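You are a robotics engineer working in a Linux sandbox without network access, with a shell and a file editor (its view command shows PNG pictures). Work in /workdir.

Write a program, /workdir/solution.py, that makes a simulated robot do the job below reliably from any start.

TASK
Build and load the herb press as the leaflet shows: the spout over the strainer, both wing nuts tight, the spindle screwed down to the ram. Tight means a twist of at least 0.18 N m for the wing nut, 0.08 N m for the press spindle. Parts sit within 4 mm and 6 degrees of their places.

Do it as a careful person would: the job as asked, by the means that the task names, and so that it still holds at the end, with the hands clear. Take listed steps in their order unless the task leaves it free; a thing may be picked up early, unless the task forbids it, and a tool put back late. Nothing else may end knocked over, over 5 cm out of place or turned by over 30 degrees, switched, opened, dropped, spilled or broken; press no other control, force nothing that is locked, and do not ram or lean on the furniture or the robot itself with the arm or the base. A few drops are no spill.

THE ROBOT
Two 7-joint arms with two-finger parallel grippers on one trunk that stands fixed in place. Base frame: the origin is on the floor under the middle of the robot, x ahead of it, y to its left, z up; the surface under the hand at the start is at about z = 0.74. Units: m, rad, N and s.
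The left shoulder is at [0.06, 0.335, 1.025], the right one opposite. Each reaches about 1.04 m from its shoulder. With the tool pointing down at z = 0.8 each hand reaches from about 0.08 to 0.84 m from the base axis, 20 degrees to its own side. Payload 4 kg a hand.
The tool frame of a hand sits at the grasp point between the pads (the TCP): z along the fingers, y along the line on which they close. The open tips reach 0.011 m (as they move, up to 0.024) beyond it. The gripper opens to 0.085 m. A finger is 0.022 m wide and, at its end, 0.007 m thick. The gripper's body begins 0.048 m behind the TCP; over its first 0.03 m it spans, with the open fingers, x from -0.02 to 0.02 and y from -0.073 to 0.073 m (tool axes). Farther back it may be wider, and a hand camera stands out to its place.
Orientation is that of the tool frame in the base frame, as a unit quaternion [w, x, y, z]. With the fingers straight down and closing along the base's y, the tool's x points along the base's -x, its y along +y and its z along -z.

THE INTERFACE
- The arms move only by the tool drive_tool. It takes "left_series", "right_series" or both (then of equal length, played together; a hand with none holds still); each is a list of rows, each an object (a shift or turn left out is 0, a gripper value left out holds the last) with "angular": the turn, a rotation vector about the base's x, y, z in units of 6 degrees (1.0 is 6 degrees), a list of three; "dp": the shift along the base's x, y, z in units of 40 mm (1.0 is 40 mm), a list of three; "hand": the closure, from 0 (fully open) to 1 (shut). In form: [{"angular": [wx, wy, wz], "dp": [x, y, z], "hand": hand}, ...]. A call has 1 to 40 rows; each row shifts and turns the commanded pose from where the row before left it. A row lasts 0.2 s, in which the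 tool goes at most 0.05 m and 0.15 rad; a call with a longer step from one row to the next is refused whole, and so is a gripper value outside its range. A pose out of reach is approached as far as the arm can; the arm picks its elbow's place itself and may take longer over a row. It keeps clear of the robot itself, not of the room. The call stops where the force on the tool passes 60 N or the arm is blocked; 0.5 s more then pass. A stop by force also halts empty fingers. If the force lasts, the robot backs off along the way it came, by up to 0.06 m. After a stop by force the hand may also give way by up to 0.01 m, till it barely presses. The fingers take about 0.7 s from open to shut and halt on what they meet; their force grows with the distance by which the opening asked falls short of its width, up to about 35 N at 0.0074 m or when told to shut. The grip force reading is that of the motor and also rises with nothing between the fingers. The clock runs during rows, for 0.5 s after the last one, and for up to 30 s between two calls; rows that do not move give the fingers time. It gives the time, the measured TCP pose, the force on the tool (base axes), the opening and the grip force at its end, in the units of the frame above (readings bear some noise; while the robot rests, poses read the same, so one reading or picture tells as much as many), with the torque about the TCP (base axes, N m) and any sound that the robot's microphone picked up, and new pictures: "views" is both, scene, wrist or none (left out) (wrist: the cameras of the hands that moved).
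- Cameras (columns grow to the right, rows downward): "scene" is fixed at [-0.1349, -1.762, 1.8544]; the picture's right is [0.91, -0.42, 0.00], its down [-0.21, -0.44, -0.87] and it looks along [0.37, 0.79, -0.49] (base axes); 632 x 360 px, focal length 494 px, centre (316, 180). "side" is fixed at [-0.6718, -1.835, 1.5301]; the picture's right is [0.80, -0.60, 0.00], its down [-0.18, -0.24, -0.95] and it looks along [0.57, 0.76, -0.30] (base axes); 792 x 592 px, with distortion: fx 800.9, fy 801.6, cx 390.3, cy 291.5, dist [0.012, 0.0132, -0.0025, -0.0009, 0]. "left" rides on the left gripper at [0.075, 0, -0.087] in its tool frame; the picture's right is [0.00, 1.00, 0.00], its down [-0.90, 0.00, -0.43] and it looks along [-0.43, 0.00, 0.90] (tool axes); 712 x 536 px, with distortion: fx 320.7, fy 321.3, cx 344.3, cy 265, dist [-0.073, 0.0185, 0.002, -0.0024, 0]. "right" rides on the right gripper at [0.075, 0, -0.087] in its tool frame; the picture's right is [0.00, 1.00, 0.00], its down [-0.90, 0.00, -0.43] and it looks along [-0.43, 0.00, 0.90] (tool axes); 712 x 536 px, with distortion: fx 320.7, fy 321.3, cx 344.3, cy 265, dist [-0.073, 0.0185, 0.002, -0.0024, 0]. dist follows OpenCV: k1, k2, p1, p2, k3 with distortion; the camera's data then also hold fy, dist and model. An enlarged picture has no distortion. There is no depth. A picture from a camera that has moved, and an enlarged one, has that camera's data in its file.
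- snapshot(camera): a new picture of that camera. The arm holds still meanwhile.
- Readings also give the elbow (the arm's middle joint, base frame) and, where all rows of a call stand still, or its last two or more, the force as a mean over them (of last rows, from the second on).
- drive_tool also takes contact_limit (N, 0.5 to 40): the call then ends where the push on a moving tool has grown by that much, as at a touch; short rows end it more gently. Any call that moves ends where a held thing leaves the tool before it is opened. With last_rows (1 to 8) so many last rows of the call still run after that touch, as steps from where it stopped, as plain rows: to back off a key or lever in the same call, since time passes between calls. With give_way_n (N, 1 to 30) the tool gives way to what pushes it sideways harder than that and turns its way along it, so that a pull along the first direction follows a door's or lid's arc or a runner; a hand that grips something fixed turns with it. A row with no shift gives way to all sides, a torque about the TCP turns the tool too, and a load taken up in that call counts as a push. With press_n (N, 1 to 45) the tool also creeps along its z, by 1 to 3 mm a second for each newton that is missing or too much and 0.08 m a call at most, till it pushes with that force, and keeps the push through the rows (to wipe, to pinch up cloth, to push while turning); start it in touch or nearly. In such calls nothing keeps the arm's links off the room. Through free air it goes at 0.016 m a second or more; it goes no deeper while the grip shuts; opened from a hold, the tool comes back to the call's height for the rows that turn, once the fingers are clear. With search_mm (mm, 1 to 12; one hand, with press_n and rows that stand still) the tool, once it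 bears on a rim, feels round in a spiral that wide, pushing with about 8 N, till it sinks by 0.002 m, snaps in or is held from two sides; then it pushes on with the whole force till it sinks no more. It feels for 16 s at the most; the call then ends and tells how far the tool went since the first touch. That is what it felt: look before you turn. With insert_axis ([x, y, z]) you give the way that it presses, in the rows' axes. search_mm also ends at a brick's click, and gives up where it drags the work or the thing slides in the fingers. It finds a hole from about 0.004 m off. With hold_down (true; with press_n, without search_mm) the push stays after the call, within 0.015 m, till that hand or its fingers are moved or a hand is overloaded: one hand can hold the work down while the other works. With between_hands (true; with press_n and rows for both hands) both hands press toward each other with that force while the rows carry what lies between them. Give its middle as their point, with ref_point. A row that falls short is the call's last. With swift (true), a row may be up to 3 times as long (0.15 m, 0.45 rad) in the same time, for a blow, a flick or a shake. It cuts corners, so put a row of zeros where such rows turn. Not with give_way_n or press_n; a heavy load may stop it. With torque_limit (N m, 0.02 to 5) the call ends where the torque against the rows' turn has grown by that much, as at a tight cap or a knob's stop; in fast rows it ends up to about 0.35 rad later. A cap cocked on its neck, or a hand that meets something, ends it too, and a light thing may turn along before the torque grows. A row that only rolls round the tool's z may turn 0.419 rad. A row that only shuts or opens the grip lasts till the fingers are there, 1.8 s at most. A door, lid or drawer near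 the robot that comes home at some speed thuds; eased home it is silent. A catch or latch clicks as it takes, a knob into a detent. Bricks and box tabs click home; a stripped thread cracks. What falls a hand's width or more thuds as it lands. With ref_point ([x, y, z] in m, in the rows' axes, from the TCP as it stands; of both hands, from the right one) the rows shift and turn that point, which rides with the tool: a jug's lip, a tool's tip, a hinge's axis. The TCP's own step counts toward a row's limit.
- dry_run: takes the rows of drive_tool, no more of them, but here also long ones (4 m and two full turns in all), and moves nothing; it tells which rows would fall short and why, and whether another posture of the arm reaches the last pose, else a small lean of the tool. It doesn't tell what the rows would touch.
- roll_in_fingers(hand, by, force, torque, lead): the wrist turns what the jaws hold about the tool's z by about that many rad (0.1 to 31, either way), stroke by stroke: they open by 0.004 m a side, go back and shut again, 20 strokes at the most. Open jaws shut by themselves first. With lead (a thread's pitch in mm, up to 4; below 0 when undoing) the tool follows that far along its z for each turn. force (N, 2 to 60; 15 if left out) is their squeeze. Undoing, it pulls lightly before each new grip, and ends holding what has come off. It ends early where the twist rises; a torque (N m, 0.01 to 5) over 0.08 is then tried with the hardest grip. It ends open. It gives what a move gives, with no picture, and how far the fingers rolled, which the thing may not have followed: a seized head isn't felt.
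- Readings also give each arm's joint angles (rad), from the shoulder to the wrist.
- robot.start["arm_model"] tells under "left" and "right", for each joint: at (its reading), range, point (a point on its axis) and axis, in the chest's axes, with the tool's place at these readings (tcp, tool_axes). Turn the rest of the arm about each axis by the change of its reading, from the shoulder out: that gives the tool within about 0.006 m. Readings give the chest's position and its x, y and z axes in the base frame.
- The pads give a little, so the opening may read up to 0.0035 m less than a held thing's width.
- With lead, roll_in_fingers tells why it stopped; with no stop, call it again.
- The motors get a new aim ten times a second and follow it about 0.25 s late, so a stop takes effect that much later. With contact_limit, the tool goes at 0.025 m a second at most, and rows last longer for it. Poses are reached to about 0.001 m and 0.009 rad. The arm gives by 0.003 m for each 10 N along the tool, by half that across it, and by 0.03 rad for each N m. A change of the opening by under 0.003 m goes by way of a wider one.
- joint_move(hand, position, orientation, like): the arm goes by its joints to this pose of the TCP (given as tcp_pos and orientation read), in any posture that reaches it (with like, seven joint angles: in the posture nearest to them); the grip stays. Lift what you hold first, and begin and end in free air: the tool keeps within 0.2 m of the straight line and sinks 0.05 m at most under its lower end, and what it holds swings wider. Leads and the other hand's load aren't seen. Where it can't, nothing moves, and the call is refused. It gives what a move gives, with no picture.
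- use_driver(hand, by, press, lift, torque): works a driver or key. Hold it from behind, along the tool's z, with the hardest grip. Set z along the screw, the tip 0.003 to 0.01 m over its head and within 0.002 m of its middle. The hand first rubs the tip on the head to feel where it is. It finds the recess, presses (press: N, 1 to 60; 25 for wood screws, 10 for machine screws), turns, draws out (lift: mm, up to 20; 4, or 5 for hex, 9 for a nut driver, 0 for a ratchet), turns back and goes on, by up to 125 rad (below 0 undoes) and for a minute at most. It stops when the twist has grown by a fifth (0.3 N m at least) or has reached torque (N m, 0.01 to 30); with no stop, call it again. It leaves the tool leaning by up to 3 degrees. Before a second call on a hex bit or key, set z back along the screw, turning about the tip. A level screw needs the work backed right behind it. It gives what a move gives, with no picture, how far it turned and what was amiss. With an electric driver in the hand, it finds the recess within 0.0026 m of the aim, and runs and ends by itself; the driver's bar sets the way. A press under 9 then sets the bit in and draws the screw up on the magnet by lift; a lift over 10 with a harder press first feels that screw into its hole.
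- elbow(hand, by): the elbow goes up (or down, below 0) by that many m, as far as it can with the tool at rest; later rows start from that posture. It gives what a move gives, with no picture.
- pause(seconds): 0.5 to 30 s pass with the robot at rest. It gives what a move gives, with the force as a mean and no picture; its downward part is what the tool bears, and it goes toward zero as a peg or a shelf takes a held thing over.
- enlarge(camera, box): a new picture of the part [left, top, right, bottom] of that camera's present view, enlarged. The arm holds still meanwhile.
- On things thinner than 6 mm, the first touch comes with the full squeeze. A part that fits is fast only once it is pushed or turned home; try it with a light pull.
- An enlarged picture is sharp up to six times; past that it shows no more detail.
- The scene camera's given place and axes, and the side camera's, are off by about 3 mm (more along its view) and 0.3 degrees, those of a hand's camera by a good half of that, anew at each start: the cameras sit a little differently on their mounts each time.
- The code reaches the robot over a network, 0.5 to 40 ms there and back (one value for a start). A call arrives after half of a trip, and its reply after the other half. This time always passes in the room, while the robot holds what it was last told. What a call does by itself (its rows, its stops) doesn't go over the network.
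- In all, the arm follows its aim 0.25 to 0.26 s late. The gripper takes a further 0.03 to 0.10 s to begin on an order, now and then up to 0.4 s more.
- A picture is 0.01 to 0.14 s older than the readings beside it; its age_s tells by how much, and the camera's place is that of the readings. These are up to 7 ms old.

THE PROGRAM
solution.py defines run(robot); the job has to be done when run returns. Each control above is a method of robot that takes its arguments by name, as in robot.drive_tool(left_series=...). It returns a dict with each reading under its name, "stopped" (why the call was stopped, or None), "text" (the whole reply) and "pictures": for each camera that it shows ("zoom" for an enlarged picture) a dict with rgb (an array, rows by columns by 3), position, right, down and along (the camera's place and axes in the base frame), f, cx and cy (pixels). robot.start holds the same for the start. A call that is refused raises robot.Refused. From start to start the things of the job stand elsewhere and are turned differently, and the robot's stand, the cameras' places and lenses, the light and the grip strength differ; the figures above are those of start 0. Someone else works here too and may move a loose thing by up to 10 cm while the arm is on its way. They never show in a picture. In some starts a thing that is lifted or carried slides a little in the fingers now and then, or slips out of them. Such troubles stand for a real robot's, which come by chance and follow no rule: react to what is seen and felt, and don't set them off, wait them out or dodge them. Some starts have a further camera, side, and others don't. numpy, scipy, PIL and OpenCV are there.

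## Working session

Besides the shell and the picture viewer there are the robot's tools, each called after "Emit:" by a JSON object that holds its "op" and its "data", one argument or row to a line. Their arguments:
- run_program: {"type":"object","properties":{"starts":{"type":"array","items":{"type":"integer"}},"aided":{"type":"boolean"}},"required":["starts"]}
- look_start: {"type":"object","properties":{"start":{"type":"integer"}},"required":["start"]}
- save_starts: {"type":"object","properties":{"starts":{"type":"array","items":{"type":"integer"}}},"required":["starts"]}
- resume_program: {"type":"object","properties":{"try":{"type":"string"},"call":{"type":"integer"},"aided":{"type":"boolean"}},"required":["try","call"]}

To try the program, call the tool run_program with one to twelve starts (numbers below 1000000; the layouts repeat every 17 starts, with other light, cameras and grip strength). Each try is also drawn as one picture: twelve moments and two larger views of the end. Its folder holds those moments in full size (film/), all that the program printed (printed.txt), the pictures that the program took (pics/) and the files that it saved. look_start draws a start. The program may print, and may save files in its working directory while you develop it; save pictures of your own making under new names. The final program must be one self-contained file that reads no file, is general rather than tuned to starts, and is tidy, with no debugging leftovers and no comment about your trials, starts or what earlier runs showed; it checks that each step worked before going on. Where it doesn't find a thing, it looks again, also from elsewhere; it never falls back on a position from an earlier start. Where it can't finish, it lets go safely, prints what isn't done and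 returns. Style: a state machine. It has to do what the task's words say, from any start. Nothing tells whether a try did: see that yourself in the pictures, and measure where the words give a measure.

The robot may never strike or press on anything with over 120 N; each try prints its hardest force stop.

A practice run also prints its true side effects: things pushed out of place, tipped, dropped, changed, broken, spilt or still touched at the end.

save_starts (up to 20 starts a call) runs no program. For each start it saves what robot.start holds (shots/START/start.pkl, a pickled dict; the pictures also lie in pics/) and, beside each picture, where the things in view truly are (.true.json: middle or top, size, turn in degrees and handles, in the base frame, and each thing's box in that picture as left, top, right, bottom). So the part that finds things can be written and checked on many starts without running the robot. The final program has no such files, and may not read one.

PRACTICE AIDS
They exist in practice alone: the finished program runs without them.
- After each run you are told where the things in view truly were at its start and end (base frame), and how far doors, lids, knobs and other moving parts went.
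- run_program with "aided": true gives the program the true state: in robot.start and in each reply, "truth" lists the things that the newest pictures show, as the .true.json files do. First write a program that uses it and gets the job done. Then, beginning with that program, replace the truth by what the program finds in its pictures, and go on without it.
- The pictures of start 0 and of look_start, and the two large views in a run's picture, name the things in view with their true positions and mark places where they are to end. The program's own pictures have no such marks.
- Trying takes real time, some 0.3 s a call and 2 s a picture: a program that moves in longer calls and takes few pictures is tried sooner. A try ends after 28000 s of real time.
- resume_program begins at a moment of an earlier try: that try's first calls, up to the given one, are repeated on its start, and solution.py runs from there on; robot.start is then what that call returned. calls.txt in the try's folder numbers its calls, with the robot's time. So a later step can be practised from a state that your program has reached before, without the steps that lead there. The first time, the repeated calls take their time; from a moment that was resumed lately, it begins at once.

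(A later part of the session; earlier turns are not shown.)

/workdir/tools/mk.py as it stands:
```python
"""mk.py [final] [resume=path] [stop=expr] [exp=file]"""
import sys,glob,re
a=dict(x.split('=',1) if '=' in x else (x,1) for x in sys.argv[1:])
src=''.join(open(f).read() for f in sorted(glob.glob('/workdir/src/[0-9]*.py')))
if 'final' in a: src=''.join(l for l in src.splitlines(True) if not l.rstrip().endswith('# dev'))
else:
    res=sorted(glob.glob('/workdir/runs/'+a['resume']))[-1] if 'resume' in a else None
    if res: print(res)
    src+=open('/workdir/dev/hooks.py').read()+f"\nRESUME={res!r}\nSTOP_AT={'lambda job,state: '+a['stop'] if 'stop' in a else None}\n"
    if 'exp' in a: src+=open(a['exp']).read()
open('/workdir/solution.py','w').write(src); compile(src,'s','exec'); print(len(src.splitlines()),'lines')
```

```bash
cd /workdir; cat src/50_arm.py src/60_plan.py
```

```text
# ---------------------------------------------------------------- arms

OPEN = 0.085
UPPER_ARM, FOREARM, WRIST = 0.4208, 0.3143, 0.3095
NEAREST, FARTHEST, EASY_REACH = 0.28, 0.731, 0.715
LAST_ROLL = 2.4
MOST_LEAN = 60 * DEG
USUAL_POSTURE = [-0.4, 0.45, -1.0, 1.5, 0.4, 1.5, 2.5]
STILL = [{}, {}]


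class Setback(Exception):
    """Something did not go as planned."""


class Arm:
    """One arm, with its gripper and its camera."""

    def __init__(self, robot, hand):
        self.robot, self.hand = robot, hand
        self.side = 1 if hand == "left" else -1
        self.shoulder = np.add(robot.start["chest position"], [0.06, 0.335 * self.side, 0])
        self.lens = robot.start["pictures"][hand]
        self.mounts, self.mount, self.mount_error, self.wood = [], None, Pose(), None
        self.sway, self.fell_short = np.zeros(3), False
        self.read(robot.start)

    def read(self, reply):
        def reading(name):
            return np.array(reply[f"{self.hand}_{name}"])
        self.tool = Pose(reading("tcp_pos"), Rotation.from_quat(np.roll(reading("orientation"), -1)).as_matrix())
        self.gap, self.joints = float(reading("finger_gap")), reading("joint angles")
        self.force, self.moment = reading("ft_force"), reading("moment")
        self.reply = reply  # dev
        return reply["stopped"]

    def look(self, point=None, radius=0.05, box=None):
        """A picture of all that the camera sees, or of what lies within the radius of a point."""
        size = np.array(self.lens["rgb"].shape[1::-1])
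        if point is not None:
            x, y, depth = (self.tool @ self.mount).local(point)
            ray = np.array([x, y]) / max(depth, 0.03)
            middle = [self.lens["cx"], self.lens["cy"]] + self.lens["f"] * ray * (1 + self.lens["dist"][0] * ray @ ray)
            half = size * np.clip(self.lens["f"] * radius / max(depth, 0.03) / size[1], 0.1, 0.5)
            middle = np.clip(middle, half, size - half)
            box = [*(middle - half), *(middle + half)]
        reply = self.robot.enlarge(camera=self.hand, box=[int(v) for v in box or (0, 0, *size)])
        view = View(reply["pictures"]["zoom"], self)
        if len(self.mounts) < 30:
            self.mounts.append(self.tool.inverse() @ view.nominal)
            self.mount = mean_pose(self.mounts)
        self.tool = view.tool
        return view

    # What the arm can do

    def stretch(self, pose):
        """The line from the shoulder to the wrist."""
        return pose.p - WRIST * pose.axis - self.shoulder

    def wrist(self, pose):
        """About how far the wrist bends at this pose, and where the last joint stands; the elbow is up and out."""
        line = self.stretch(pose)
        length, along, aside = np.linalg.norm(line), unit(line), unit([-line[1], line[0], 0])
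        cos = min((length ** 2 + FOREARM ** 2 - UPPER_ARM ** 2) / (2 * length * FOREARM), 1)
        sag = 0.877 * unit(along * along[2] - EZ) - 0.479 * self.side * aside
        x, y, z = (cos * along + math.sqrt(max(1 - cos ** 2, 0)) * sag) @ pose.R
        return math.atan2(math.hypot(x, y), z), self.side * math.atan2(-y, x)

    def roll(self, pose):
        return self.wrist(pose)[1]

    def rolled(self, point, roll):
        """The tool pointing down at a point, with the last joint at about this angle."""
        pose = Pose(point, DOWN)
        return pose.turned(EZ * self.side * (self.roll(pose) - roll))

    def strain(self, pose):
        """How awkward a pose is for this arm; infinite where it is out of reach."""
        length, across = np.linalg.norm(self.stretch(pose)), -self.side * pose.p[1]
        if not NEAREST < length < FARTHEST or across > 0.27 or lean_of(pose) > MOST_LEAN + 3 * DEG:
            return math.inf
        bend, roll = self.wrist(pose)
        excess = np.maximum([(length - 0.65) / 0.045, (abs(roll) - 2) / 0.45, across / 0.15,
                             (bend - 1.8) / 0.06, (0.7 - bend) / 0.1], 0)
        return excess[0] ** 3 + excess[1:] @ excess[1:] if 0.3 < bend < 2 else math.inf

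    def within_reach(self, pose, limit=EASY_REACH):
        """The pose, leaning as far as it must for the wrist to get there."""
        for _ in range(6):
            line = self.stretch(pose)
            excess = np.linalg.norm(line) - np.clip(np.linalg.norm(line), NEAREST, limit)
            lever = np.cross(pose.axis, unit(line))
            pose = pose.turned(lever * np.clip(excess / WRIST / max(lever @ lever, 0.1), -0.2, 0.2))
        return pose

    def sweep(self, start, goal):
        """Poses along the line from start to goal, turning the way that the last joint allows."""
        def line(roll):
            turn = math.hypot(roll, angle_between(start.axis, goal.axis))
            count = math.ceil(max(np.linalg.norm(goal.p - start.p) / 0.04, turn / 0.13, 1))
            return [Pose(start.p + t * (goal.p - start.p),
                         swing(start.axis, start.axis + t * (goal.axis - start.axis)) @ start.R @ rot(EZ * roll * t))
                    for t in np.arange(count + 1) / count]

        left = start.R.T @ swing(goal.axis, start.axis) @ goal.R
        shortest = math.atan2(left[1, 0], left[0, 0])
        rolls = np.unwrap([self.roll(pose) for pose in line(shortest)])
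        last_joint = self.joints[6] + rolls[-1] - rolls[0]
        too_far = abs(last_joint - 0.35) > math.pi and abs(shortest) > 0.3
        return line(shortest - too_far * math.copysign(2 * math.pi, last_joint * self.side))

    # Moving

    @property
    def steady(self):
        """The tool's pose without the little sway that differs from move to move."""
        return self.tool.shifted(-self.sway)

    def rows(self, poses, step=0.045, turn_step=0.145):
        """The rows that take the tool from where it stands through the poses."""
        rows = []
        for a, b in zip([self.steady, *poses], poses):
            shift, turn = b.p - a.p, rotvec(b.R @ a.R.T)
            count = math.ceil(max(np.linalg.norm(shift) / step, np.linalg.norm(turn) / turn_step, 1))
            rows += [{"dp": (shift / count / 0.04).tolist(), "angular": (turn / count / (6 * DEG)).tolist()}] * count
        return rows

    @staticmethod
    def opening(gap):
        return {"hand": float(np.clip(1 - gap / OPEN, 0, 1))}

    def drive(self, rows, **options):
        """Play the rows; gives the reason where they were stopped."""
        for first in range(0, len(rows), 40):
            series = rows[first:first + 40]
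            expected = self.steady.p + 0.04 * np.sum([row.get("dp", np.zeros(3)) for row in series], axis=0)
            stopped = self.read(self.robot.drive_tool(**{f"{self.hand}_series": series}, **options))
            off = self.tool.p - expected
            self.sway = 0.5 * off * (not stopped and np.linalg.norm(off) < 2 * MM)
            trace(self, len(rows), options)  # dev
            if stopped:
                return stopped
        return None

    def follow(self, poses, gap=None):
        """Move through free air, and come to rest."""
        rows = self.rows(poses) + STILL
        if gap is not None:
            rows[0] = rows[0] | self.opening(gap)
        stopped = self.drive(rows)
        if stopped:
            raise Setback(f"the {self.hand} arm was stopped: {stopped}")

    def go(self, pose, within):
        """Move a short way to a pose, and correct what is left."""
        for _ in range(3):
            off = pose.p - self.steady.p
            if np.linalg.norm(off * [1, 1, 0.5]) < within and np.linalg.norm(rotvec(pose.R @ self.tool.R.T)) < 0.012:
                return
            self.follow([pose])
        if np.linalg.norm(pose.p - self.tool.p) > within + 3 * MM:
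            self.fell_short = True
            raise Setback(f"the {self.hand} arm falls short")

    def feel(self, shift, force, step=1.5 * MM, **options):
        """Move by a shift until the tool meets this force; tells whether it did."""
        return bool(self.drive(self.rows([self.steady.shifted(shift)], step), contact_limit=force, **options))

    def pull(self, height, force):
        """Draw the tool up with this force at the most; tells whether it came."""
        start = self.tool.p[2]
        return not self.feel(height * EZ, force, min(height / 8, 4 * MM)) and self.tool.p[2] > start + 0.4 * height

    def set_gap(self, gap):
        self.drive([self.opening(gap)])

    def spin(self, angle, step, lead=0, **options):
        """Turn the upright tool anticlockwise, rising by the lead for each turn; gives the reason for a stop."""
        count = max(1, math.ceil(abs(angle) / step))
        row = {"angular": [0, 0, angle / count / (6 * DEG)], "dp": [0, 0, angle / count / (2 * math.pi) * lead / 0.04]}
        return self.drive([row] * count + [{}], **options)

    def spin_left(self, sense):
        """How far the last joint still lets the tool turn anticlockwise (sense 1) or clockwise (sense -1)."""
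        return LAST_ROLL + sense * self.side * self.joints[6]

    def rise(self, height):
        self.follow([self.within_reach(self.tool.shifted(t * height * EZ), FARTHEST - 0.015 * t) for t in (0.25, 0.5, 1)])

    def straighten(self):
        """Lift the hand, and bring the arm by its joints into its usual posture."""
        self.fell_short = False
        if self.tool.p[2] < 1.02:
            self.rise(1.06 - self.tool.p[2])
        with suppress(self.robot.Refused):
            self.read(self.robot.joint_move(hand=self.hand, position=[0.4, 0.3 * self.side, 1.12],
                                            orientation=[0, 0, 1, 0], like=USUAL_POSTURE))
            trace(self, 0, "joint_move")  # dev


# ---------------------------------------------------------------- planning

@dataclass(eq=False)
class Thing:
    kind: Kind
    pose: Pose
    views: list = field(default_factory=list)
    seated: bool = False

    @property
    def middle(self):
        return self.pose(self.kind.shape.middle)

    @property
    def top(self):
        return self.pose(self.kind.shape.skin(0.01))[:, 2].max()

    @property
    def fallen(self):
        return tilt_of(self.pose) > 15 * DEG


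@dataclass(eq=False)
class Step:
    """A picture of the leaflet: a kind of part and its place on the frame, in mm.

    entry: how far it slides in or over. guide: the part whose middle it has to meet, if not the frame itself.
    pitch, travel, twist: a thread's lead, about how far it is screwed down, and the torque to leave it with, in N m.
    """
    kind: Kind
    spot: tuple
    height: float
    entry: float
    guide: Kind = None
    pitch: float = 0
    travel: float = 0
    twist: float = 0
    thing: Thing = None


def leaflet_steps():
    return [
        Step(CUP, RING, 12, 6),
        Step(STRAINER, RING, 34, 8, CUP),
        Step(PAN, PEDESTAL, 58, 5),
        Step(DISC, PEDESTAL, 67, 9, PAN),
        Step(BAG, PEDESTAL, 78, 1, DISC),
        Step(BASKET, PEDESTAL, 67, 36, DISC),
        Step(RAM, PEDESTAL, 103, 19, BASKET),
        Step(BEAM, PEDESTAL, 153, 33),
        *(Step(COLLAR, post, 169, 17) for post in POSTS),
        *(Step(NUT, post, 185.5, 1, pitch=1.5, travel=7.5, twist=0.35) for post in POSTS),
        Step(SPINDLE, PEDESTAL, 172, 1, BEAM, pitch=5, travel=26.5, twist=0.2),
    ]


@dataclass(eq=False)
class Grip:
    """The tool's pose in the frame of the thing that it holds."""
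    pose: Pose
    width: float
    cost: float


@dataclass
class Hold:
    """A way to hold a part, in mm and degrees.

    heights: of the fingertips, the best first. places: of the middle of the jaws at heading 0.
    """
    width: float
    heights: tuple
    headings: tuple = (0,)
    places: tuple = ((0, 0),)
    cost: float = 0


HOLDS = {
    CUP: [Hold(46, (12, 20))],
    STRAINER: [Hold(50, (8, 12))],
    PAN: [Hold(4, (10.8,), range(0, 360, 30), ((0, 50.3), (0, -50.3)))],
    DISC: [Hold(50.4, (1.5, 4, 7))],
    BAG: [Hold(48, (5, 8))],
    BASKET: [Hold(58.5, (32, 43))],
    RAM: [Hold(23.7, (22, 30))],
    BEAM: [Hold(37.6, (2, 7)), Hold(21.4, (2, 7), places=((33, 0), (-33, 0)), cost=2),
           Hold(21.4, (2, 7), places=((48, 0), (-48, 0)), cost=3)],
    COLLAR: [Hold(23, (1.3, 3.5)), Hold(23, (1.3,), places=((5, 0), (-5, 0)), cost=4)],
    NUT: [Hold(19, (1.3, 4)), Hold(19, (1.3,), (-22, 22), cost=1.5), Hold(46.8, (6, 9.5), (90,), cost=3),
          Hold(3.9, (11, 13.5), places=((15, 0), (-15, 0)), cost=4)],
    SPINDLE: [Hold(51.5, (52, 42), (0, 15))],
}
# Where the jaws can close on a part that has fallen over: its width there, the middle, and the line of the jaws.
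PINCHES = {
    CUP: [(46, (0, 0, 17), EY)],
    STRAINER: [(50, (0, 0, 13), EY)],
    PAN: [(16.6, (0, -66, 16), EX)],
    DISC: [(50.4, (0, 0, 5.6), EY)],
    BAG: [(48, (0, 0, 12.5), EY)],
    BASKET: [(58.5, (0, 0, 34), EY)],
    RAM: [(23.7, (0, 0, 28), EY)],
    BEAM: [(37.6, (0, 0, 8), EY), (15.7, (35, 0, 8), EZ)],
    COLLAR: [(23, (0, 0, 4.4), EY)],
    NUT: [(46.8, (0, 0, 14.3), EX), (19, (0, 0, 5), EY)],
    SPINDLE: [(51.5, (0, 0, 69), EY), (51.5, (0, 0, 69), unit([0.26, 0.97, 0])), (13.2, (0, 0, 35), EY)],
}
# For screwing: how much wider the fingers open between strokes, the height of their tips, and the most that the hand
# may lean as it starts the thread.
THREAD_HOLDS = {NUT: (36, 3, 7), SPINDLE: (12, 54, 32)}
LEANS = (0, -12, 12, -24, 24, -36, 36, -50)
ROOM = 12 * MM
WRIST_POINTS = Shape().tube(70, 0, -370, -260).skin(0.02)


def hand_points(gap):
    return np.vstack([gripper_shape(round(min(gap, OPEN), 3)).skin(6 * MM), WRIST_POINTS])


def fits_round(kind, tool, width):
    return gripper_shape(width + 8 * MM).distance(tool.local(kind.shape.skin(3 * MM))).min() > 0


@lru_cache(None)
def grips(kind):
    found = []
    for hold in HOLDS[kind]:
        width = hold.width * MM
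        for heading, (x, y), (rank, height), lean in product(hold.headings, hold.places, enumerate(hold.heights), LEANS):
            turn, sin = rot(-EY * lean * DEG) @ DOWN, math.sin(lean * DEG)
            tips = np.array([x + 12 * sin, y, height + 11 * abs(sin)]) * MM
            pose = flat((0, 0, 0), heading * DEG) @ Pose(tips - fingertip(width) * turn[:, 2], turn)
            if fits_round(kind, pose, width):
                found.append(Grip(pose, width, hold.cost + 2.5 * rank + (lean / 17) ** 2))
    return found


def righting(kind, tool, width):
    """The most upright pose in which a thing that is held like this can be set on the origin."""
    hanging = swing(tool.axis, -EZ)
    turn = rotvec(swing(hanging[:, 2], EZ))
    for lean in np.r_[np.arange(min(np.linalg.norm(turn), MOST_LEAN), 0, -4 * DEG), 0]:
        pose = kind.shape.resting(rot(unit(turn) * lean) @ hanging)
        if (pose @ tool)(hand_points(width + 9 * MM))[:, 2].min() > -0.5 * MM:
            break
    return pose


@lru_cache(None)
def righting_grips(kind):
    """Grips from all sides; the nearer to upright they can set the part down, the cheaper."""
    found = []
    for (width, middle, line), sense, lean in product(PINCHES[kind], (1, -1), range(0, 360, 10)):
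        turn = swing(EY, sense * line) @ rot(EY * lean * DEG)
        for aside, depth, cost in ((0, 12, 0), (0, 6, 1), (5, 5, 2), (-5, 5, 2), (7.5, 3, 4), (-7.5, 3, 4)):
            tool = Pose(np.multiply(middle, MM), turn) @ Pose([aside * MM, 0, depth * MM - fingertip(width * MM)])
            if fits_round(kind, tool, width * MM):
                pose = righting(kind, tool, width * MM)
                cost += 1 + (tilt_of(pose) / DEG / 12) ** 2 + (lean_of(pose @ tool) / DEG / 20) ** 2
                found.append(Grip(tool, width * MM, cost))
    return found


def alike(pose, fold):
    """The poses in which a thing looks the same as in this one."""
    count = fold or 24
    return [pose @ flat((0, 0, 0), 2 * math.pi * i / count) for i in range(count)]


def clearance(points, others, stretch=8, most=ROOM):
    """How far the points keep from the table and from the others. Heights count stretch times."""
    low, high = points.min(0), points.max(0)
    least = min(most, stretch * (low[2] - TABLE))
    for shape, pose in others:
        middle = pose(shape.middle)
        if np.linalg.norm(middle - np.clip(middle, low, high)) < shape.radius + most:
            local = pose.local(points)
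            near = local[((local > shape.bounds[0] - [most, most, 1]) & (local < shape.bounds[1] + most)).all(1)]
            if len(near):
                least = min(least, shape.distance(near, stretch, filled=True).min())
    return least


def tightness(tool, gaps, others):
    """A cost for the want of room round the hand at this pose, with its fingers at each of the gaps."""
    room = clearance(tool(np.vstack([hand_points(gap) for gap in gaps])), others)
    return 8 * (1 - room / ROOM) ** 2 + 30 * (room < 2 * MM) if room > -1 * MM else math.inf


def cheapest(options, extra_cost):
    """The least sum of a known cost and one that takes time to tell, with its option."""
    best = (math.inf, None)
    for cost, option in sorted(options, key=lambda entry: entry[0]):
        if cost >= best[0]:
            break
        best = min(best, (cost + extra_cost(option), option), key=lambda entry: entry[0])
    return best


def plan_taking(arm, thing, grip, others):
    """The cost of the best way to take a thing with this grip, and that way: the tool's pose and its opening."""
    options, poses = [], alike(thing.pose, thing.kind.fold)
    if thing.fallen and thing.kind.reversible:
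        poses += [pose @ Pose(2 * thing.kind.shape.middle, DOWN) for pose in poses]
    for pose in poses:
        tool = pose @ grip.pose
        if abs(tool.R[2, 1]) > 0.4:
            continue
        cost = arm.strain(tool) + 0.02 * abs(wrap(tool.yaw - arm.tool.yaw))
        cost += (lean_of(tool) / DEG / 20) ** 2 + (tool.R[2, 1] / 0.15) ** 2
        options += [(cost + extra, (tool, grip.width + spare)) for spare, extra in ((14 * MM, 0), (7 * MM, 1.5))]
    return cheapest(options, lambda way: tightness(way[0], (way[1], grip.width), others))


def first_stroke(tool):
    """How far to turn a part to start its thread: a leaning hand has to swing round it, and gets less far."""
    return 4.5 if lean_of(tool) < 6 * DEG else 1.8


def plan_placing(arm, grip, places, others, step=None):
    """The cost of the best way to leave a held thing at one of the places, and that place."""
    threaded = step is not None and step.pitch > 0
    if threaded and (lean_of(grip.pose) > THREAD_HOLDS[step.kind][2] * DEG or grip.width != grips(step.kind)[0].width):
        return math.inf, None
    above = ((step.entry if step else 0) + 2) * MM * EZ
    options = []
    for place in places:
        tool = place @ grip.pose
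        if threaded:
            stroke = first_stroke(tool)
            cost = max(arm.strain(tool.shifted(above).turned(-EZ * stroke * t, place.p)) for t in (0.1, 0.5, 0.9))
            cost += 3 * max(stroke - LAST_ROLL + arm.side * arm.roll(tool), 0) ** 2
        else:
            cost = max(arm.strain(tool), arm.strain(tool.shifted(above))) + 0.05 * abs(wrap(tool.yaw - arm.tool.yaw))
        options.append((cost, place))
    gaps = (grip.width, grip.width + 9 * MM)
    return cheapest(options, lambda place: tightness((place @ grip.pose).shifted(1.5 * MM * EZ), gaps, others))


def free_spots(shape, table, others):
    """Places on the table or in a tray where a thing may fit between the others, each with a cost."""
    spots = np.array([(x, y, 0) for x in np.arange(0.3, 0.75, 0.012) for y in np.arange(-0.4, 0.4, 0.012)])
    spots[:, 2] = ground(spots, others)
    room = within(table, spots)
    for other, pose in others:
        room = np.minimum(room, other.distance(pose.local(spots + 2 * MM * EZ), 100, filled=True))
    keep = (room > shape.bounds[1, :2].min() + 6 * MM) & (spots[:, 2] < TABLE + 8 * MM)
    return zip(4 * np.maximum(1 - (room[keep] - shape.radius) / 0.04, 0), spots[keep])


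def route(arm, goal, points, others, least):
    """Poses up, over and down to the goal, no higher than it takes to keep the points of hand and load clear."""
    tops, line, needs = relief(others, 20 * MM), arm.sweep(arm.tool, goal), []

    def at(pose, height):
        return arm.within_reach(Pose([*pose.p[:2], height], pose.R))

    for pose in line:
        needs.append(least)
        for _ in range(3):
            moving = at(pose, needs[-1])(points)
            needs[-1] += max((np.maximum(tops(moving) + 17 * MM, TABLE + 0.05) - moving[:, 2]).max(), 0)
    needs = np.max([needs[:1] + needs[:-1], needs, needs[1:] + needs[-1:]], axis=0)
    needs[0], needs[-1] = max(needs[0], arm.tool.p[2]), max(needs[-1], goal.p[2])
    heights = np.minimum(np.maximum.accumulate(needs), np.maximum.accumulate(needs[::-1])[::-1])
    up, down = (np.arange(pose.p[2], top, 0.04)[1:] for pose, top in ((arm.tool, heights[0]), (goal, heights[-1])))
    return [*(at(arm.tool, z) for z in up), *map(at, line, heights), *(at(goal, z) for z in down[::-1]), goal]
```

```bash
cd /workdir; sed -n 1,300p src/70_job.py
```

```text
# ---------------------------------------------------------------- the job

class State(Enum):
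    SURVEY = auto()
    FIND = auto()
    CHOOSE = auto()
    APPROACH = auto()
    GRASP = auto()
    CARRY = auto()
    SET_DOWN = auto()
    ALIGN = auto()
    INSERT = auto()
    START_THREAD = auto()
    REGRIP = auto()
    SCREW = auto()
    TIGHTEN = auto()
    CHECK = auto()
    RECOVER = auto()
    FINISH = auto()


# Where the hands stand to look over the table: x, the lean outward in degrees, and y of the left and the right hand.
STATIONS = ((0.40, 0, 0.14, -0.44), (0.40, 0, 0.44, -0.14), (0.62, 10, 0.44, -0.14), (0.62, 10, 0.14, -0.44))
OTHER_STATIONS = ((0.32, -8, 0.30, -0.30), (0.52, 4, 0.52, -0.02), (0.70, 16, 0.30, -0.30), (0.52, 4, 0.02, -0.52))
SEARCH_ORDER = (TEAL_TRAY, CREAM_TRAY, LEAFLET, PAN, BEAM, DISC, SPINDLE, BAG, STRAINER, CUP, BASKET, RAM, COLLAR, NUT)
# Parts of a hand camera's picture that leave out the gripper's body.
MIDDLE, WIDE = (110, 0, 602, 370), (57, 0, 655, 450)
DETOUR = 20
MOST_SETBACKS, MOST_APPROACHES = 12, 20


class Job:
    """The state machine. Each state is a method that gives the next state."""

    def __init__(self, robot):
        self.robot = robot
        self.arms = [Arm(robot, "left"), Arm(robot, "right")]
        self.steps = leaflet_steps()
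        self.things, self.table, self.frame = [], None, None
        self.arm = self.step = self.thing = self.grip = self.taking = self.place = None
        self.direct, self.holding, self.setbacks, self.approaches = True, False, 0, 0
        self.turned = self.idle_force = self.idle_twist = None

    def run(self, state=State.SURVEY):
        while state:
            checkpoint(self, state)  # dev
            try:
                state = getattr(self, state.name.lower())()
            except (Setback, self.robot.Refused) as setback:
                print(f"{state.name.lower()}: {setback}")
                self.setbacks += 1
                state = State.RECOVER if self.setbacks < MOST_SETBACKS else State.FINISH

    # What is known about the table

    def others(self, *but):
        return [(thing.kind.shape, thing.pose) for thing in self.things if thing not in but]

    def loose(self, kind):
        return [thing for thing in self.things if thing.kind is kind and not thing.seated]

    def missing(self, kind):
        return kind.count - sum(thing.kind is kind for thing in self.things)

    def seat(self, step):
        """Where a step's part belongs."""
        seat = self.frame.pose @ flat(np.array([*step.spot, step.height]) * MM)
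        for thing in self.things:
            if thing.seated and thing.kind is step.guide:
                seat.p[:2] = thing.pose.p[:2]
        return seat

    def seats(self, step):
        """All the poses in which a step's part may meet its seat."""
        return alike(self.seat(step), 0 if step.pitch else step.kind.fold)

    def move_frame(self, pose):
        change = pose @ self.frame.pose.inverse()
        for thing in self.things:
            if thing.seated or thing is self.frame:
                thing.pose = change @ thing.pose

    def take_stock(self, views, region=WHOLE_TABLE):
        """Search the views for all that is missing."""
        for kind in filter(self.missing, SEARCH_ORDER):
            for merit, pose in search(kind, views, self.others(), self.table, region, self.missing(kind)):
                note("found", kind.name, merit, pose.p, round(pose.yaw / DEG), round(angle_between(pose.axis, EZ) / DEG))  # dev
                self.things.append(Thing(kind, pose, [view for view in views if view.inside(view.project(pose.p))]))

    def search_near(self, thing, views):
        """Look for a thing round where it was; tells whether it was found."""
        but = [other for other in self.things if other is thing or thing is self.frame and other.seated]
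        region = (thing.pose.p[:2] - 0.14, thing.pose.p[:2] + 0.14)
        for merit, pose in search(thing.kind, views, self.others(*but), self.table, region):
            note("found again", thing.kind.name, merit, pose.p, (pose.p - thing.pose.p) / MM)  # dev
            if thing is self.frame:
                self.move_frame(pose)
            thing.pose, thing.views = pose, list(views)
            return True
        return False

    def review(self, view):
        """Follow the things in a wide picture that are no longer where they were."""
        for thing in self.things:
            if not thing.seated and not (self.holding and thing is self.thing):
                shape, others = thing.kind.shape, self.others(thing)
                merit, sight = quality(shape, thing.pose, [view], others)
                in_view = sight > 0.9 and view.inside(view.project(thing.pose(shape.skin(0.02)))).mean() > 0.8
                if in_view and merit < 0.4 * thing.kind.least and agreement(shape, thing.pose, [view], others) < 0.3:
                    note("poor", thing.kind.name, merit, sight)  # dev
                    self.search_near(thing, [view])

    def track(self, kind, views, near):
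        """Look closely wherever the views may show a loose thing of this kind; tells whether there is one."""
        shape, others = kind.shape, self.others()
        standing = [np.r_[pose(shape.coat.mean(0))[:2], pose.p[2]] for _, pose in search(kind, views, others, self.table)]
        for spot in chain(standing, islice(colour_spots(kind, views, others, self.table, near), 6)):
            close = self.look_round(spot + 0.015 * EZ, shape.radius + 0.025)
            merit, pose = search_fallen(kind, spot, close, others)
            note("track", kind.name, spot, merit, pose(shape.middle), "tilt", tilt_of(pose) / DEG)  # dev
            show("track", close[-1], kind, pose, others, close=close, wide=views, spot=spot, table=self.table, near=near)  # dev
            if merit > 0.7 * kind.least and agreement(shape, pose, close, others) > 0.25:
                self.things.append(Thing(kind, fit_resting(kind, pose, close, others), close))
                return True
        return False

    def sight(self, thing):
        """Fit a loose thing to a new close picture; tells whether it is there."""
        kind, others = thing.kind, self.others(thing)
        view = self.arm.look(thing.middle, kind.shape.radius + 0.015)
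        merit, anew = settle(kind, thing.pose, [view], others, 2.5, 4)
        views = thing.views + [view]
        pose = fit_resting(kind, thing.pose, views, others)
        unmoved = agreement(kind.shape, pose, [view], others)
        note("sight", kind.name, merit, (anew.p - thing.pose.p) / MM, unmoved, agreement(kind.shape, anew, [view], others))  # dev
        if merit < 0.6 * kind.least and unmoved < 0.4:
            show("missed", view, kind, anew, others)  # dev
            return False
        if unmoved < 0.7 * agreement(kind.shape, anew, [view], others):
            views, pose = [view], fit_resting(kind, anew, [view], others)
        thing.views, thing.pose = views, pose
        note("   at", thing.pose.p, "yaw %.1f" % (thing.pose.yaw / DEG), "tilt", angle_between(thing.pose.axis, EZ) / DEG, "views", len(thing.views), quality(kind.shape, thing.pose, [view], others)[0])  # dev
        show("sight", view, kind, thing.pose, others)  # dev
        return True

    def sight_frame(self):
        """Fit the frame to a new picture."""
        view, others = self.arm.look(self.frame.middle - 0.03 * EZ, 0.13), self.others(self.frame)
        pose = refine(FRAME.shape, self.frame.pose, [view], others, freedom((4, 4, 0), (0, 0, 2)))
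        merit = quality(FRAME.shape, pose, [view], others)[0]
        note("frame", merit, (pose.p - self.frame.pose.p) / MM, (pose.yaw - self.frame.pose.yaw) / DEG)  # dev
        show("frame", view, FRAME, pose, others)  # dev
        if merit > FRAME.least:
            self.move_frame(pose)
        elif self.search_near(self.frame, [view, self.arm.look()]):
            raise Setback("the press frame has moved")

    def sight_load(self):
        """Fit the held thing to a new picture: it may sit a little off in the fingers, or have slid."""
        arm, thing = self.arm, self.thing
        self.check_hold()
        view, others = arm.look(thing.middle, thing.kind.shape.radius + 0.012), self.others(thing)
        expected = view.tool @ self.grip.pose.inverse()
        merit, thing.pose = fit_held(thing.kind, expected, view, others)
        note("load", merit, (thing.pose.p - expected.p) @ view.tool.R / MM, rotvec(thing.pose.R @ expected.R.T) @ view.tool.R / DEG)  # dev
        show("load", view, thing.kind, thing.pose, others, expected=expected)  # dev
        self.grip = Grip(thing.pose.inverse() @ view.tool, self.grip.width, 0)

    def close_fingers(self):
        width = self.grip.width
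        self.arm.set_gap(width - 10 * MM)
        if abs(self.arm.gap - width) > min(4 * MM, width / 2):
            raise Setback(f"the fingers did not close on the {self.thing.kind.name} as expected")
        self.holding = True

    def has_hold(self):
        return self.holding and self.arm.gap > max(self.grip.width - 5 * MM, self.grip.width / 2)

    def check_hold(self):
        self.thing.pose = self.arm.tool @ self.grip.pose.inverse()
        if not self.has_hold():
            raise Setback(f"the {self.thing.kind.name} has left the fingers")

    # Moving about

    def look_over_table(self, stations):
        views = []
        for arm in self.arms if self.arm else ():
            self.park(arm)
        for x, lean, *ys in stations:
            goals = [Pose((x, y, 1.09), rot(-EY * lean * DEG) @ DOWN) for y in ys]
            series = [arm.rows(arm.sweep(arm.tool, goal)) for arm, goal in zip(self.arms, goals)]
            length = max(map(len, series)) + 2
            left, right = ([Arm.opening(OPEN)] + rows + [{}] * (length - len(rows)) for rows in series)
            for first in range(0, length + 1, 40):
                reply = self.robot.drive_tool(left_series=left[first:first + 40], right_series=right[first:first + 40])
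                if any([arm.read(reply) for arm in self.arms]):
                    raise Setback(f"the arms were stopped: {reply['stopped']}")
            note("both", *[(a.tool.p, a.joints) for a in self.arms])  # dev
            views += [arm.look(box=MIDDLE) for arm in self.arms]
        return views

    def look_round(self, spot, radius=None):
        """Two pictures of a spot from either side, wide ones or of what lies within the radius."""
        point, views = np.array([np.clip(spot[0], 0.35, 0.68), np.clip(spot[1], -0.5, 0.5), 1.04]), []
        self.use(min(self.arms, key=lambda arm: arm.strain(arm.rolled(point, 0)) + 2 * (arm is not self.arm)))
        arm = self.arm
        for roll in sorted((1.5, -1.5), key=lambda roll: abs(roll - arm.joints[6])):
            tool = arm.rolled(point, roll)
            self.travel(arm, tool.shifted(0.05 * tool.R[:, 0]), OPEN)
            views.append(arm.look(spot, radius) if radius else arm.look(box=WIDE))
        return views

    def travel(self, arm, goal, gap=None):
        """Take a hand, with what it holds, over everything to the goal."""
        loaded = self.holding and arm is self.arm
        if arm.fell_short or arm.joints[5] < 0 and not loaded:
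            arm.straighten()
        points = thin(hand_points(max(arm.gap, gap or 0)), 1600)
        if loaded:
            points = np.vstack([points, self.grip.pose.local(self.thing.kind.shape.skin(6 * MM))])
        goal = arm.within_reach(goal)
        least = (min if loaded else max)(arm.tool.p[2], goal.p[2])
        arm.follow(route(arm, goal, points, self.others(*[self.thing] * loaded), least), gap)
        arm.go(goal, 4 * MM)

    def park(self, arm):
        goal = arm.rolled((0.41, 0.53 * arm.side, 1.06), 1.5)
        if np.linalg.norm(arm.tool.p - goal.p) > 0.02:
            self.travel(arm, goal)

    def use(self, arm):
        self.arm = arm
        self.park(self.arms[arm is self.arms[0]])

    def let_go(self):
        """Open the fingers a little and draw them up clear of the thing."""
        self.arm.set_gap(self.grip.width + 9 * MM)
        self.holding = False
        self.arm.rise(max(self.thing.top + 0.055 - self.arm.tool.p[2], 0.03))

    def lower(self, force):
        """Lower the held part until it bears; gives how far it stayed above its place."""
        arm, goal = self.arm, self.place @ self.grip.pose
        arm.feel(EZ * (goal.p[2] - 8 * MM - arm.tool.p[2]), force)
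        self.check_hold()
        note("lowered", (arm.tool.p - goal.p) / MM)  # dev
        return arm.tool.p[2] - goal.p[2]

    # Planning

    def plan(self, steps, things):
        """Pick the step, the part, the arm and the grip that are easiest together."""
        def cost_of(option):
            step, thing, arm, grip = option
            others = self.others(thing)
            taking, way = plan_taking(arm, thing, grip, others)
            if taking == math.inf:
                return taking
            placing = plan_placing(arm, grip, self.seats(step), others, step)[0]
            ways[option] = way, placing < DETOUR
            return taking + min(placing, DETOUR)

        kind, ways = things[0].kind, {}
        options = [(grip.cost + 0.3 * (arm is not self.arm), (step, thing, arm, grip))
                   for step, thing, arm in product(steps, things, self.arms)
                   for grip in grips(kind) + (righting_grips(kind) if thing.fallen else [])]
        cost, option = cheapest(options, cost_of)
        if option is None:
            self.things = [thing for thing in self.things if thing not in things]
            self.thing = None
            raise Setback(f"there is no way to take hold of the {kind.name}")
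        self.step, self.thing, arm, self.grip = option
        self.taking, self.direct = ways[option]
        note("plan", arm.hand, "cost", cost, "grip", self.grip.cost, self.grip.width, "direct", self.direct, "open", self.taking[1], "yaw", self.taking[0].yaw / DEG, "lean", angle_between(self.taking[0].axis, -EZ) / DEG)  # dev
        self.use(arm)

    def free_place(self):
        """A clear place that the hand reaches and from which the part can be taken well to its seat."""
        kind, others, seat = self.thing.kind, self.others(self.thing), self.seat(self.step)
        ease = {arm: arm.strain(arm.rolled(seat.p + 0.03 * EZ, 0)) for arm in self.arms}
        options = []
        for cost, spot in free_spots(kind.shape, self.table, others):
            retaking = min(ease[arm] + arm.strain(arm.rolled(spot + 0.03 * EZ, 0)) for arm in self.arms)
            leaving = self.arm.strain(self.arm.rolled(spot + 0.03 * EZ, 0))
            options.append((cost + retaking + leaving + 3 * np.linalg.norm(spot - seat.p), flat(spot)))
        options.sort(key=lambda entry: entry[0])
        stance, skin, plans = righting(kind, self.grip.pose, self.grip.width), kind.shape.skin(6 * MM), []
        for cost, spot in options[:60:5] + options[60::40]:
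            places = [pose @ stance for pose in alike(spot, 0)]
            clear = [place for place in places if clearance(place(skin) + MM * EZ, others) > 5 * MM]
            plans.append((cost, *plan_placing(self.arm, self.grip, clear, others)))
        place = min(plans, key=lambda plan: plan[0] + plan[1], default=[None])[-1]
        if place is None:
            raise Setback(f"there is no free place to set the {self.thing.kind.name} down")
        return place

    def over_part(self, gap):
```

```bash
cd /workdir; sed -n 301,600p src/70_job.py; cat dev/hooks.py
```

```text
        """The planned grasp, raised until the fingertips are this far over the part."""
        tool = self.taking[0]
        return tool.shifted(EZ * max(self.thing.top + gap + 0.024 - tool.p[2], 0.01))

    def over_place(self, gap):
        """The tool's pose with the held part this far over where it first meets its place."""
        return (self.place @ self.grip.pose).shifted(EZ * (gap + self.direct * self.step.entry * MM))

    def aim_at_seat(self):
        """Aim the held part at its seat, turned as little as may be; tells whether the hand can take it there."""
        held, step = upright(self.thing.pose), self.step
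        self.place = Pose(self.seat(step).p, held.R)
        if step.kind.fold and not step.pitch:
            self.place = min(self.seats(step), key=lambda seat: abs(wrap(seat.yaw - held.yaw)))
        return plan_placing(self.arm, self.grip, [self.place], self.others(self.thing), step)[0] < math.inf

    # The states

    def survey(self):
        """Look over the whole table, set the cameras true on the frame, and find everything."""
        for arm in self.arms:
            if arm.joints[1] < 0 or arm.joints[2] > 0.5:
                arm.straighten()
        views = self.look_over_table(OTHER_STATIONS if self.setbacks % 2 else STATIONS)
        for arm in self.arms:
            arm.wood = wood_tone([view for view in views if view.arm is arm])
        self.table = table_outline(views)
        found = search(FRAME, views, [], self.table)
        if not found:
            raise Setback("the press frame is not to be seen")
        frame = Thing(FRAME, found[0][1])
        self.things, fits = [frame], []
        for arm in self.arms:
            self.use(arm)
            for roll in (2.1, 0, -2.1):
                self.travel(arm, arm.rolled((*frame.pose.p[:2], 0.99), roll))
                views.append(arm.look(frame.middle - 0.03 * EZ, 0.13))
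            own = [view for view in views if view.arm is arm]
            fits.append(calibrate(arm, FRAME.shape, frame.pose, own, []))
            if agreement(FRAME.shape, fits[-1], own, []) < 0.5 - 0.08 * self.setbacks:
                raise Setback(f"the {arm.hand} camera's pictures do not fit together")
            note("calibrated", fits[-1].p, fits[-1].yaw / DEG, arm.mount_error.p / MM, rotvec(arm.mount_error.R) / DEG, arm.mount.p)  # dev
        frame.pose, self.frame = mean_pose(fits), frame
        self.take_stock(views)
        if any(map(self.missing, PARTS)):
            self.take_stock(self.look_over_table(STATIONS if self.setbacks % 2 else OTHER_STATIONS))
        return State.CHOOSE

    def find(self):
        """Look for the part that the step needs: round the way that it has gone, or else over the whole table."""
        kind, lost, self.thing, way = self.step.kind, self.thing, None, []
        if lost in self.loose(kind):
            self.things.remove(lost)
            way = np.linspace(lost.pose.p, self.taking[0].p, 5)
            views = self.look_round(way[0])
            if np.linalg.norm((way[-1] - way[0])[:2]) > 0.1:
                views += self.look_round(way[-1])
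        else:
            views = self.look_over_table(STATIONS if self.setbacks % 2 else OTHER_STATIONS)
        for view in views:
            self.review(view)
        if not self.track(kind, views, way):
            raise Setback(f"the {kind.name} is not to be seen")
        return State.CHOOSE

    def choose(self):
        """Take up the leaflet's next step."""
        to_do = [step for step in self.steps if not step.thing]
        if not to_do:
            return State.FINISH
        self.step, kind = to_do[0], to_do[0].kind
        if not self.loose(kind):
            return State.FIND
        self.plan([step for step in to_do if step.kind is kind], self.loose(kind))
        return State.APPROACH

    def approach(self):
        """Go over the part and see that it, and what is round it, is still there."""
        arm, was = self.arm, self.thing.pose
        self.approaches += 1
        if self.approaches > MOST_APPROACHES:
            return State.FINISH
        self.travel(arm, self.over_part(0.06), self.taking[1])
        self.review(arm.look())
        if not self.sight(self.thing):
            return State.FIND
        self.plan([self.step], [self.thing])
        if np.linalg.norm(self.thing.pose.p - was.p) > 0.015 or arm is not self.arm:
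            return State.APPROACH
        return State.GRASP

    def grasp(self):
        """Take a last close look, feel down round the part and close the fingers on it."""
        arm, thing = self.arm, self.thing
        was, (tool, opening) = thing.pose, self.taking
        self.travel(arm, self.over_part(0.012), opening)
        if not self.sight(thing):
            return State.FIND
        if np.linalg.norm(thing.pose.p - was.p) > 4 * MM:
            return State.APPROACH
        tool = thing.pose @ was.inverse() @ tool
        arm.go(arm.within_reach(tool.shifted(EZ * (arm.tool.p[2] - tool.p[2])), FARTHEST), 1 * MM)
        touched = arm.drive(arm.rows([tool], 3.5 * MM), contact_limit=4)
        if not touched and arm.tool.p[2] > tool.p[2] + 0.6 * MM:
            arm.feel(EZ * (tool.p[2] - arm.tool.p[2]), 3)
        if arm.tool.p[2] > tool.p[2] + 2.5 * MM:
            raise Setback(f"the fingers met something on their way down to the {thing.kind.name}")
        self.close_fingers()
        off = tool.local(arm.tool.p) * [1, 0, 1]
        self.grip, thing.views = Grip(self.grip.pose @ Pose(off), self.grip.width, 0), []
        return State.CARRY

    def carry(self):
        """Take the part over its seat or, where this grip will not do there, over a free place for a new one."""
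        if self.direct:
            others = self.others(self.thing)
            cost, self.place = plan_placing(self.arm, self.grip, self.seats(self.step), others, self.step)
            self.direct = cost < 2 * DETOUR
            note("aim", cost)  # dev
        if not self.direct:
            self.place = self.free_place()
        note("carry", self.direct, self.place.p, "tool yaw", (self.place @ self.grip.pose).yaw / DEG)  # dev
        self.travel(self.arm, self.over_place(0.02))
        return State.ALIGN if self.direct else State.SET_DOWN

    def set_down(self):
        self.sight_load()
        self.arm.go(self.over_place(8 * MM), 1.5 * MM)
        if self.lower(3) > 4 * MM:
            raise Setback(f"something lies where the {self.thing.kind.name} was to be set down")
        self.let_go()
        self.thing.pose = Pose([*self.thing.pose.p[:2], self.place.p[2]], upright(self.thing.pose).R)
        return State.FIND if tilt_of(self.place) > 3 * DEG else State.CHOOSE

    def align(self):
        """Measure the frame and the held part, and bring the part just over its seat."""
        arm = self.arm
        self.check_hold()
        self.sight_frame()
        for close in (False, True, True):
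            self.sight_load()
            if not self.aim_at_seat():
                raise Setback(f"the {self.thing.kind.name} sits badly in the fingers")
            goal = self.over_place(3 * MM)
            there = close and np.linalg.norm(goal.p - arm.tool.p) < 2.5 * MM
            arm.go(goal, 0.4 * MM if there else 1.5 * MM)
            if there:
                break
        return State.START_THREAD if self.step.pitch else State.INSERT

    def insert(self):
        """Lower the part onto its seat; where it catches on a rim, feel for the way in."""
        arm, step = self.arm, self.step
        short = self.lower(4)
        if short > 2.5 * MM and step.entry > 1:
            arm.drive([{}] * 5, press_n=8, search_mm=3, insert_axis=[0, 0, -1])
            self.check_hold()
            short = self.thing.pose.p[2] - self.place.p[2]
            note("searched", (self.thing.pose.p - self.place.p) / MM)  # dev
        if short > max(4, 0.4 * step.entry) * MM:
            raise Setback(f"the {step.kind.name} does not go home")
        self.let_go()
        return State.CHECK

    def start_thread(self):
        """Set the part on its thread, turn it in under a light push, and try it with a light pull."""
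        arm, step = self.arm, self.step
        self.idle_force, self.idle_twist = arm.force, arm.moment[2]
        self.lower(3)
        angle = min(arm.spin_left(-1), first_stroke(arm.tool))
        height = arm.tool.p[2]  # dev
        turns = np.linspace(0, angle, 2 + int(angle / 0.14))[1:]
        arm.drive(arm.rows([arm.steady.turned(-EZ * turn, self.thing.pose.p) for turn in turns]),
                  press_n=3, insert_axis=[0, 0, -1], torque_limit=0.2)
        note("sank", (height - arm.tool.p[2]) / MM, "of", angle / 2 / math.pi * step.pitch)  # dev
        self.check_hold()
        if arm.pull(8 * MM, 4):
            raise Setback(f"the thread of the {step.kind.name} has not caught")
        self.turned = angle
        return State.REGRIP

    def screwed(self):
        """How far the part has gone down its thread, by the turns that it was given."""
        return min(self.turned / (2 * math.pi) * self.step.pitch, self.step.travel) * MM

    def regrip(self):
        """Open, turn the hand back, and take the part again, straight and in the middle."""
        arm, kind = self.arm, self.step.kind
        spare, tips, _ = THREAD_HOLDS[kind]
        arm.set_gap(self.grip.width + spare * MM)
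        height = self.place.p[2] - self.screwed() + tips * MM + fingertip(self.grip.width)
        arm.go(Pose([*self.place.p[:2], height], swing(arm.tool.axis, -EZ) @ arm.tool.R), 0.8 * MM)
        if arm.spin(math.pi if kind is NUT else arm.spin_left(1), 0.39):
            raise Setback(f"the fingers met something as they went back round the {kind.name}")
        self.idle_force, self.idle_twist = arm.force, arm.moment[2]
        self.close_fingers()
        return State.SCREW

    def turn(self, angle, step, **options):
        """Turn the held part clockwise along its thread; gives the reason where that was stopped."""
        arm, yaw = self.arm, self.arm.tool.yaw
        stopped = arm.spin(-angle, step, self.step.pitch * MM, **options)
        self.turned += (yaw - arm.tool.yaw + 0.3) % (2 * math.pi) - 0.3
        self.thing.pose = flat(self.place.p - self.screwed() * EZ, arm.tool.yaw)
        return stopped

    def screw(self):
        """One stroke of the wrist: brisk while the thread's end is far, slow near it."""
        arm, step = self.arm, self.step
        far = (step.travel / step.pitch - 0.6) * 2 * math.pi - self.turned
        if far < -8 * math.pi:
            raise Setback(f"the {step.kind.name} turns without end")
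        stopped = far > 0.3 and self.turn(min(far, arm.spin_left(-1)), 0.35, torque_limit=0.15)
        if not stopped and arm.spin_left(-1) > 0.3:
            stopped = self.turn(arm.spin_left(-1), 0.1, torque_limit=0.12)
        note("turns", self.turned / 2 / math.pi, "F", arm.force - self.idle_force, "M", arm.moment[2] - self.idle_twist, stopped)  # dev
        return State.TIGHTEN if stopped else State.REGRIP

    def tighten(self):
        """Take up the play in the fingers, then go on in small steps until the twist is well over what counts."""
        arm, twist = self.arm, self.step.twist
        if self.turn(max(min(1, arm.spin_left(-1)), 0.04), 0.04, torque_limit=twist):
            for _ in range(10):
                self.turn(0.06 / self.step.pitch, 0.1)
                note("twist", self.turned / 2 / math.pi, arm.moment[2] - self.idle_twist, arm.force - self.idle_force)  # dev
                if arm.moment[2] - self.idle_twist > twist:
                    self.let_go()
                    return State.CHECK
        return State.SCREW if arm.spin_left(-1) > 0.3 else State.REGRIP

    def check(self):
        """See that the part sits where it belongs, if need be from a second side."""
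        arm, thing, step = self.arm, self.thing, self.step
        kind, others = thing.kind, self.others(thing)
        seat = Pose(self.seat(step).p - step.travel * MM * EZ, upright(thing.pose).R if step.pitch else self.place.R)
        for least in (kind.least, 0.7 * kind.least):
            view = arm.look(seat(kind.shape.middle), kind.shape.radius + 0.015)
            merit, pose = fit_seated(kind, seat, view, others, range(-30, 31, 10) if step.pitch else (0,))
            note("check", merit, (pose.p - seat.p) / MM, angle_between(pose.axis, EZ) / DEG, wrap(pose.yaw - self.frame.pose.yaw) / DEG)  # dev
            show("check", view, thing.kind, pose, others, expected=seat)  # dev
            off = tilt_of(pose) if step.pitch or not kind.fold else np.linalg.norm(rotvec(pose.R @ seat.R.T))
            if merit > least and np.linalg.norm(pose.p - seat.p) < 3.5 * MM and off < 5 * DEG:
                thing.pose, thing.seated, step.thing = pose, True, thing
                self.turned, self.setbacks, self.approaches = None, 0, 0
                print(f"the {kind.name} is in place")
                return State.CHOOSE
            self.travel(arm, arm.rolled(seat.p + 0.14 * EZ, -math.copysign(1, arm.roll(arm.tool))))
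        raise Setback(f"the {kind.name} is not seen in its place")

    def recover(self):
        """Get the hand clear after a setback, and go on from what it now holds."""
        if not self.frame:
            return State.SURVEY
        if not self.thing or self.thing.seated:
            return State.CHOOSE
        if self.turned is not None:
            return State.REGRIP
        if self.has_hold():
            if self.arm.pull(max(self.over_place(0.02).p[2] - self.arm.tool.p[2], 0.01), 9):
                self.direct = self.direct and (self.setbacks % 3 != 0 or self.thing.kind is SPINDLE)
                return State.CARRY
            self.check_hold()
            self.let_go()
            return State.CHECK
        over_seat = self.holding and np.linalg.norm((self.arm.tool.p - self.seat(self.step).p)[:2]) < 0.06
        self.holding = False
        if self.arm.gap < self.taking[1]:
            self.arm.set_gap(self.taking[1])
        self.arm.rise(0.06)
        return State.CHECK if over_seat and self.direct and not self.step.pitch else State.FIND

    def finish(self):
        """Let go, take the hands away and say what is left undone."""
        with suppress(Setback, self.robot.Refused):
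            if self.has_hold() and self.turned is None:
                self.arm.feel(-0.3 * EZ, 4, 4 * MM)
                self.check_hold()
            if self.holding:
                self.let_go()
            for arm in self.arms:
                self.park(arm)
        missing = [step.kind.name for step in self.steps if not step.thing]
        print("Not done: " + ", ".join(missing) if missing else "The press is built and loaded.")
        return None


def run(robot):
    Job(robot).run()


# ======== dev hooks
import pickle, time, os, sys, io, traceback
np.set_printoptions(precision=4, suppress=True, linewidth=250)
LOG = None
T0 = time.time()
CALLS = [0]
TRUTH = [None]
def fmt(a):
    if isinstance(a, (float, np.floating)): return '%.3g' % a
    if isinstance(a, np.ndarray): return '[' + ' '.join(('%.4f' if 0.02 < abs(a).max() < 1.3 and len(a) == 3 and 0.7 < a[2] < 1.3 and a[0] > 0.2 else '%.2f') % v for v in a.ravel()) + ']'
    if isinstance(a, (list, tuple)): return '(' + ' '.join(map(fmt, a)) + ')'
    return str(a)
def note(*a):
    global LOG
    if LOG is None: LOG = open('log.txt', 'w')
    LOG.write(' '.join(map(fmt, a)) + '\n'); LOG.flush()
_print = print
def print(*a):
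    _print(*a); note('>>', *a)
def trace(arm, n, options):
    r = arm.reply
    extra = [l for l in r['text'].split('\n') if not l.startswith(('left', 'right', 'chest', 'time_s'))]
    note('      .', CALLS[0], r['time_s'], arm.hand[0], n, options or '', arm.tool.p, 'yaw %.0f' % (arm.tool.yaw / DEG), 'gap %.1f' % (arm.gap * 1000), 'F', arm.force, 'M', arm.moment, 'q', arm.joints, *extra)
def show(name, view, kind, pose, others, **more):
    P(open('v%03d_%s_%s.pkl' % (CALLS[0], name, kind.name.split()[-1]), 'wb')).dump(dict(view=view, kind=kind, pose=pose, others=[([k for k in FIXTURES + PARTS if k.shape is s][0], p) for s, p in others], truth=TRUTH[0], **more))
    for t in TRUTH[0] or []:
        if t['name'].split()[-1] == kind.name.split()[-1] and np.linalg.norm(np.subtract(t['centre'], pose(kind.shape.middle))) < 0.05:
            note('      true', (np.subtract(t['centre'], pose(kind.shape.middle))) / MM, 'yaw', t['yaw'], 'tilt', t['tilt'], 'foot', t['foot_top_z'][0], {k: v for k, v in t.items() if k not in ('name','centre','size','yaw','tilt','foot_top_z','box')} or '')
    im = (255 * (view.rgb / 255.) ** 0.75).astype(np.uint8)
    p, _ = view.edges(kind.shape, pose, others)
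    for q in view.project(p): cv2.circle(im, tuple(int(v * 16) for v in q), 18, (255, 0, 0), -1, cv2.LINE_AA, 4)
    cv2.imwrite('v%03d_%s_%s.jpg' % (CALLS[0], name, kind.name.split()[-1]), im[:, :, ::-1])
class Counting:
    def __init__(s, robot): s.r = robot; s.start = robot.start; s.Refused = robot.Refused
    def __getattr__(s, name):
        f = getattr(s.r, name)
        def call(**k):
            CALLS[0] += 1
            r = f(**k)
            if r.get('truth'): TRUTH[0] = r['truth'] if isinstance(r['truth'], list) else r['truth'].get('things')
            return r
        return call
SAVED = {}
class P(pickle.Pickler):
    def persistent_id(s, o):
        if isinstance(o, Counting): return ('robot',)
        if isinstance(o, Kind): return ('kind', o.name)
        if isinstance(o, State): return ('state', o.name)
        if isinstance(o, type) and issubclass(o, Job): return ('class', 'Job')
        if isinstance(o, type) and o.__name__ in ('Job', 'Arm', 'Pose', 'View', 'Thing', 'Step', 'Grip'): return ('class', o.__name__)
        if isinstance(o, np.ndarray) and o.nbytes > 100000:
            if id(o) not in SAVED:
                SAVED[id(o)] = (o, os.path.abspath('a%d.npy' % len(SAVED)))
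                if o.dtype == np.uint8: SAVED[id(o)] = (o, SAVED[id(o)][1][:-3] + 'png'); cv2.imwrite(SAVED[id(o)][1], o)
                else: SAVED[id(o)] = (o, None)
            return ('array', os.path.basename(SAVED[id(o)][1] or ''), o.shape)
def load(path, robot=None):
    cache = {}
    class U(pickle.Unpickler):
        def persistent_load(s, p):
            if p[0] == 'robot': return robot
            if p[0] == 'kind': return [k for k in FIXTURES + PARTS if k.name == p[1]][0]
            if p[0] == 'state': return State[p[1]]
            if p[0] == 'class': return globals()[p[1]]
            if not p[1]: return np.ones(p[2], np.float32)
            if p[1] not in cache: cache[p[1]] = cv2.imread(os.path.join(os.path.dirname(path), p[1]))
            return cache[p[1]]
    return U(open(path, 'rb')).load()
def checkpoint(job, state):
    note('##', state.name, job.thing.kind.name if job.thing else '', 'call', CALLS[0], 'real %.0f' % (time.time() - T0), 'cpu %.0f' % time.process_time())
    if state.name not in ('REGRIP', 'SCREW') or job.turned < 5: P(open('c%03d_%s.pkl' % (CALLS[0], state.name), 'wb')).dump((job, state))
    if STOP_AT and STOP_AT(job, state): raise SystemExit
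def run(robot):
    robot = Counting(robot)
    try:
        if RESUME:
            job, state = load(RESUME, robot); CALLS[0] = int(os.path.basename(RESUME)[1:].split('_')[0])
            fresh = leaflet_steps()
            for a, b in zip(job.steps, fresh): a.__dict__.update({k: v for k, v in b.__dict__.items() if k != 'thing'})
            for k, v in Job.__new__(Job).__dict__.items(): job.__dict__.setdefault(k, v)
            if 'experiment' in globals(): return experiment(job, state)
            job.run(state)
        else: Job(robot).run()
    except SystemExit: pass
    except Exception: note(traceback.format_exc()); raise
```

```bash
cd /workdir; python tools/mk.py
```

```text
2206 lines
```

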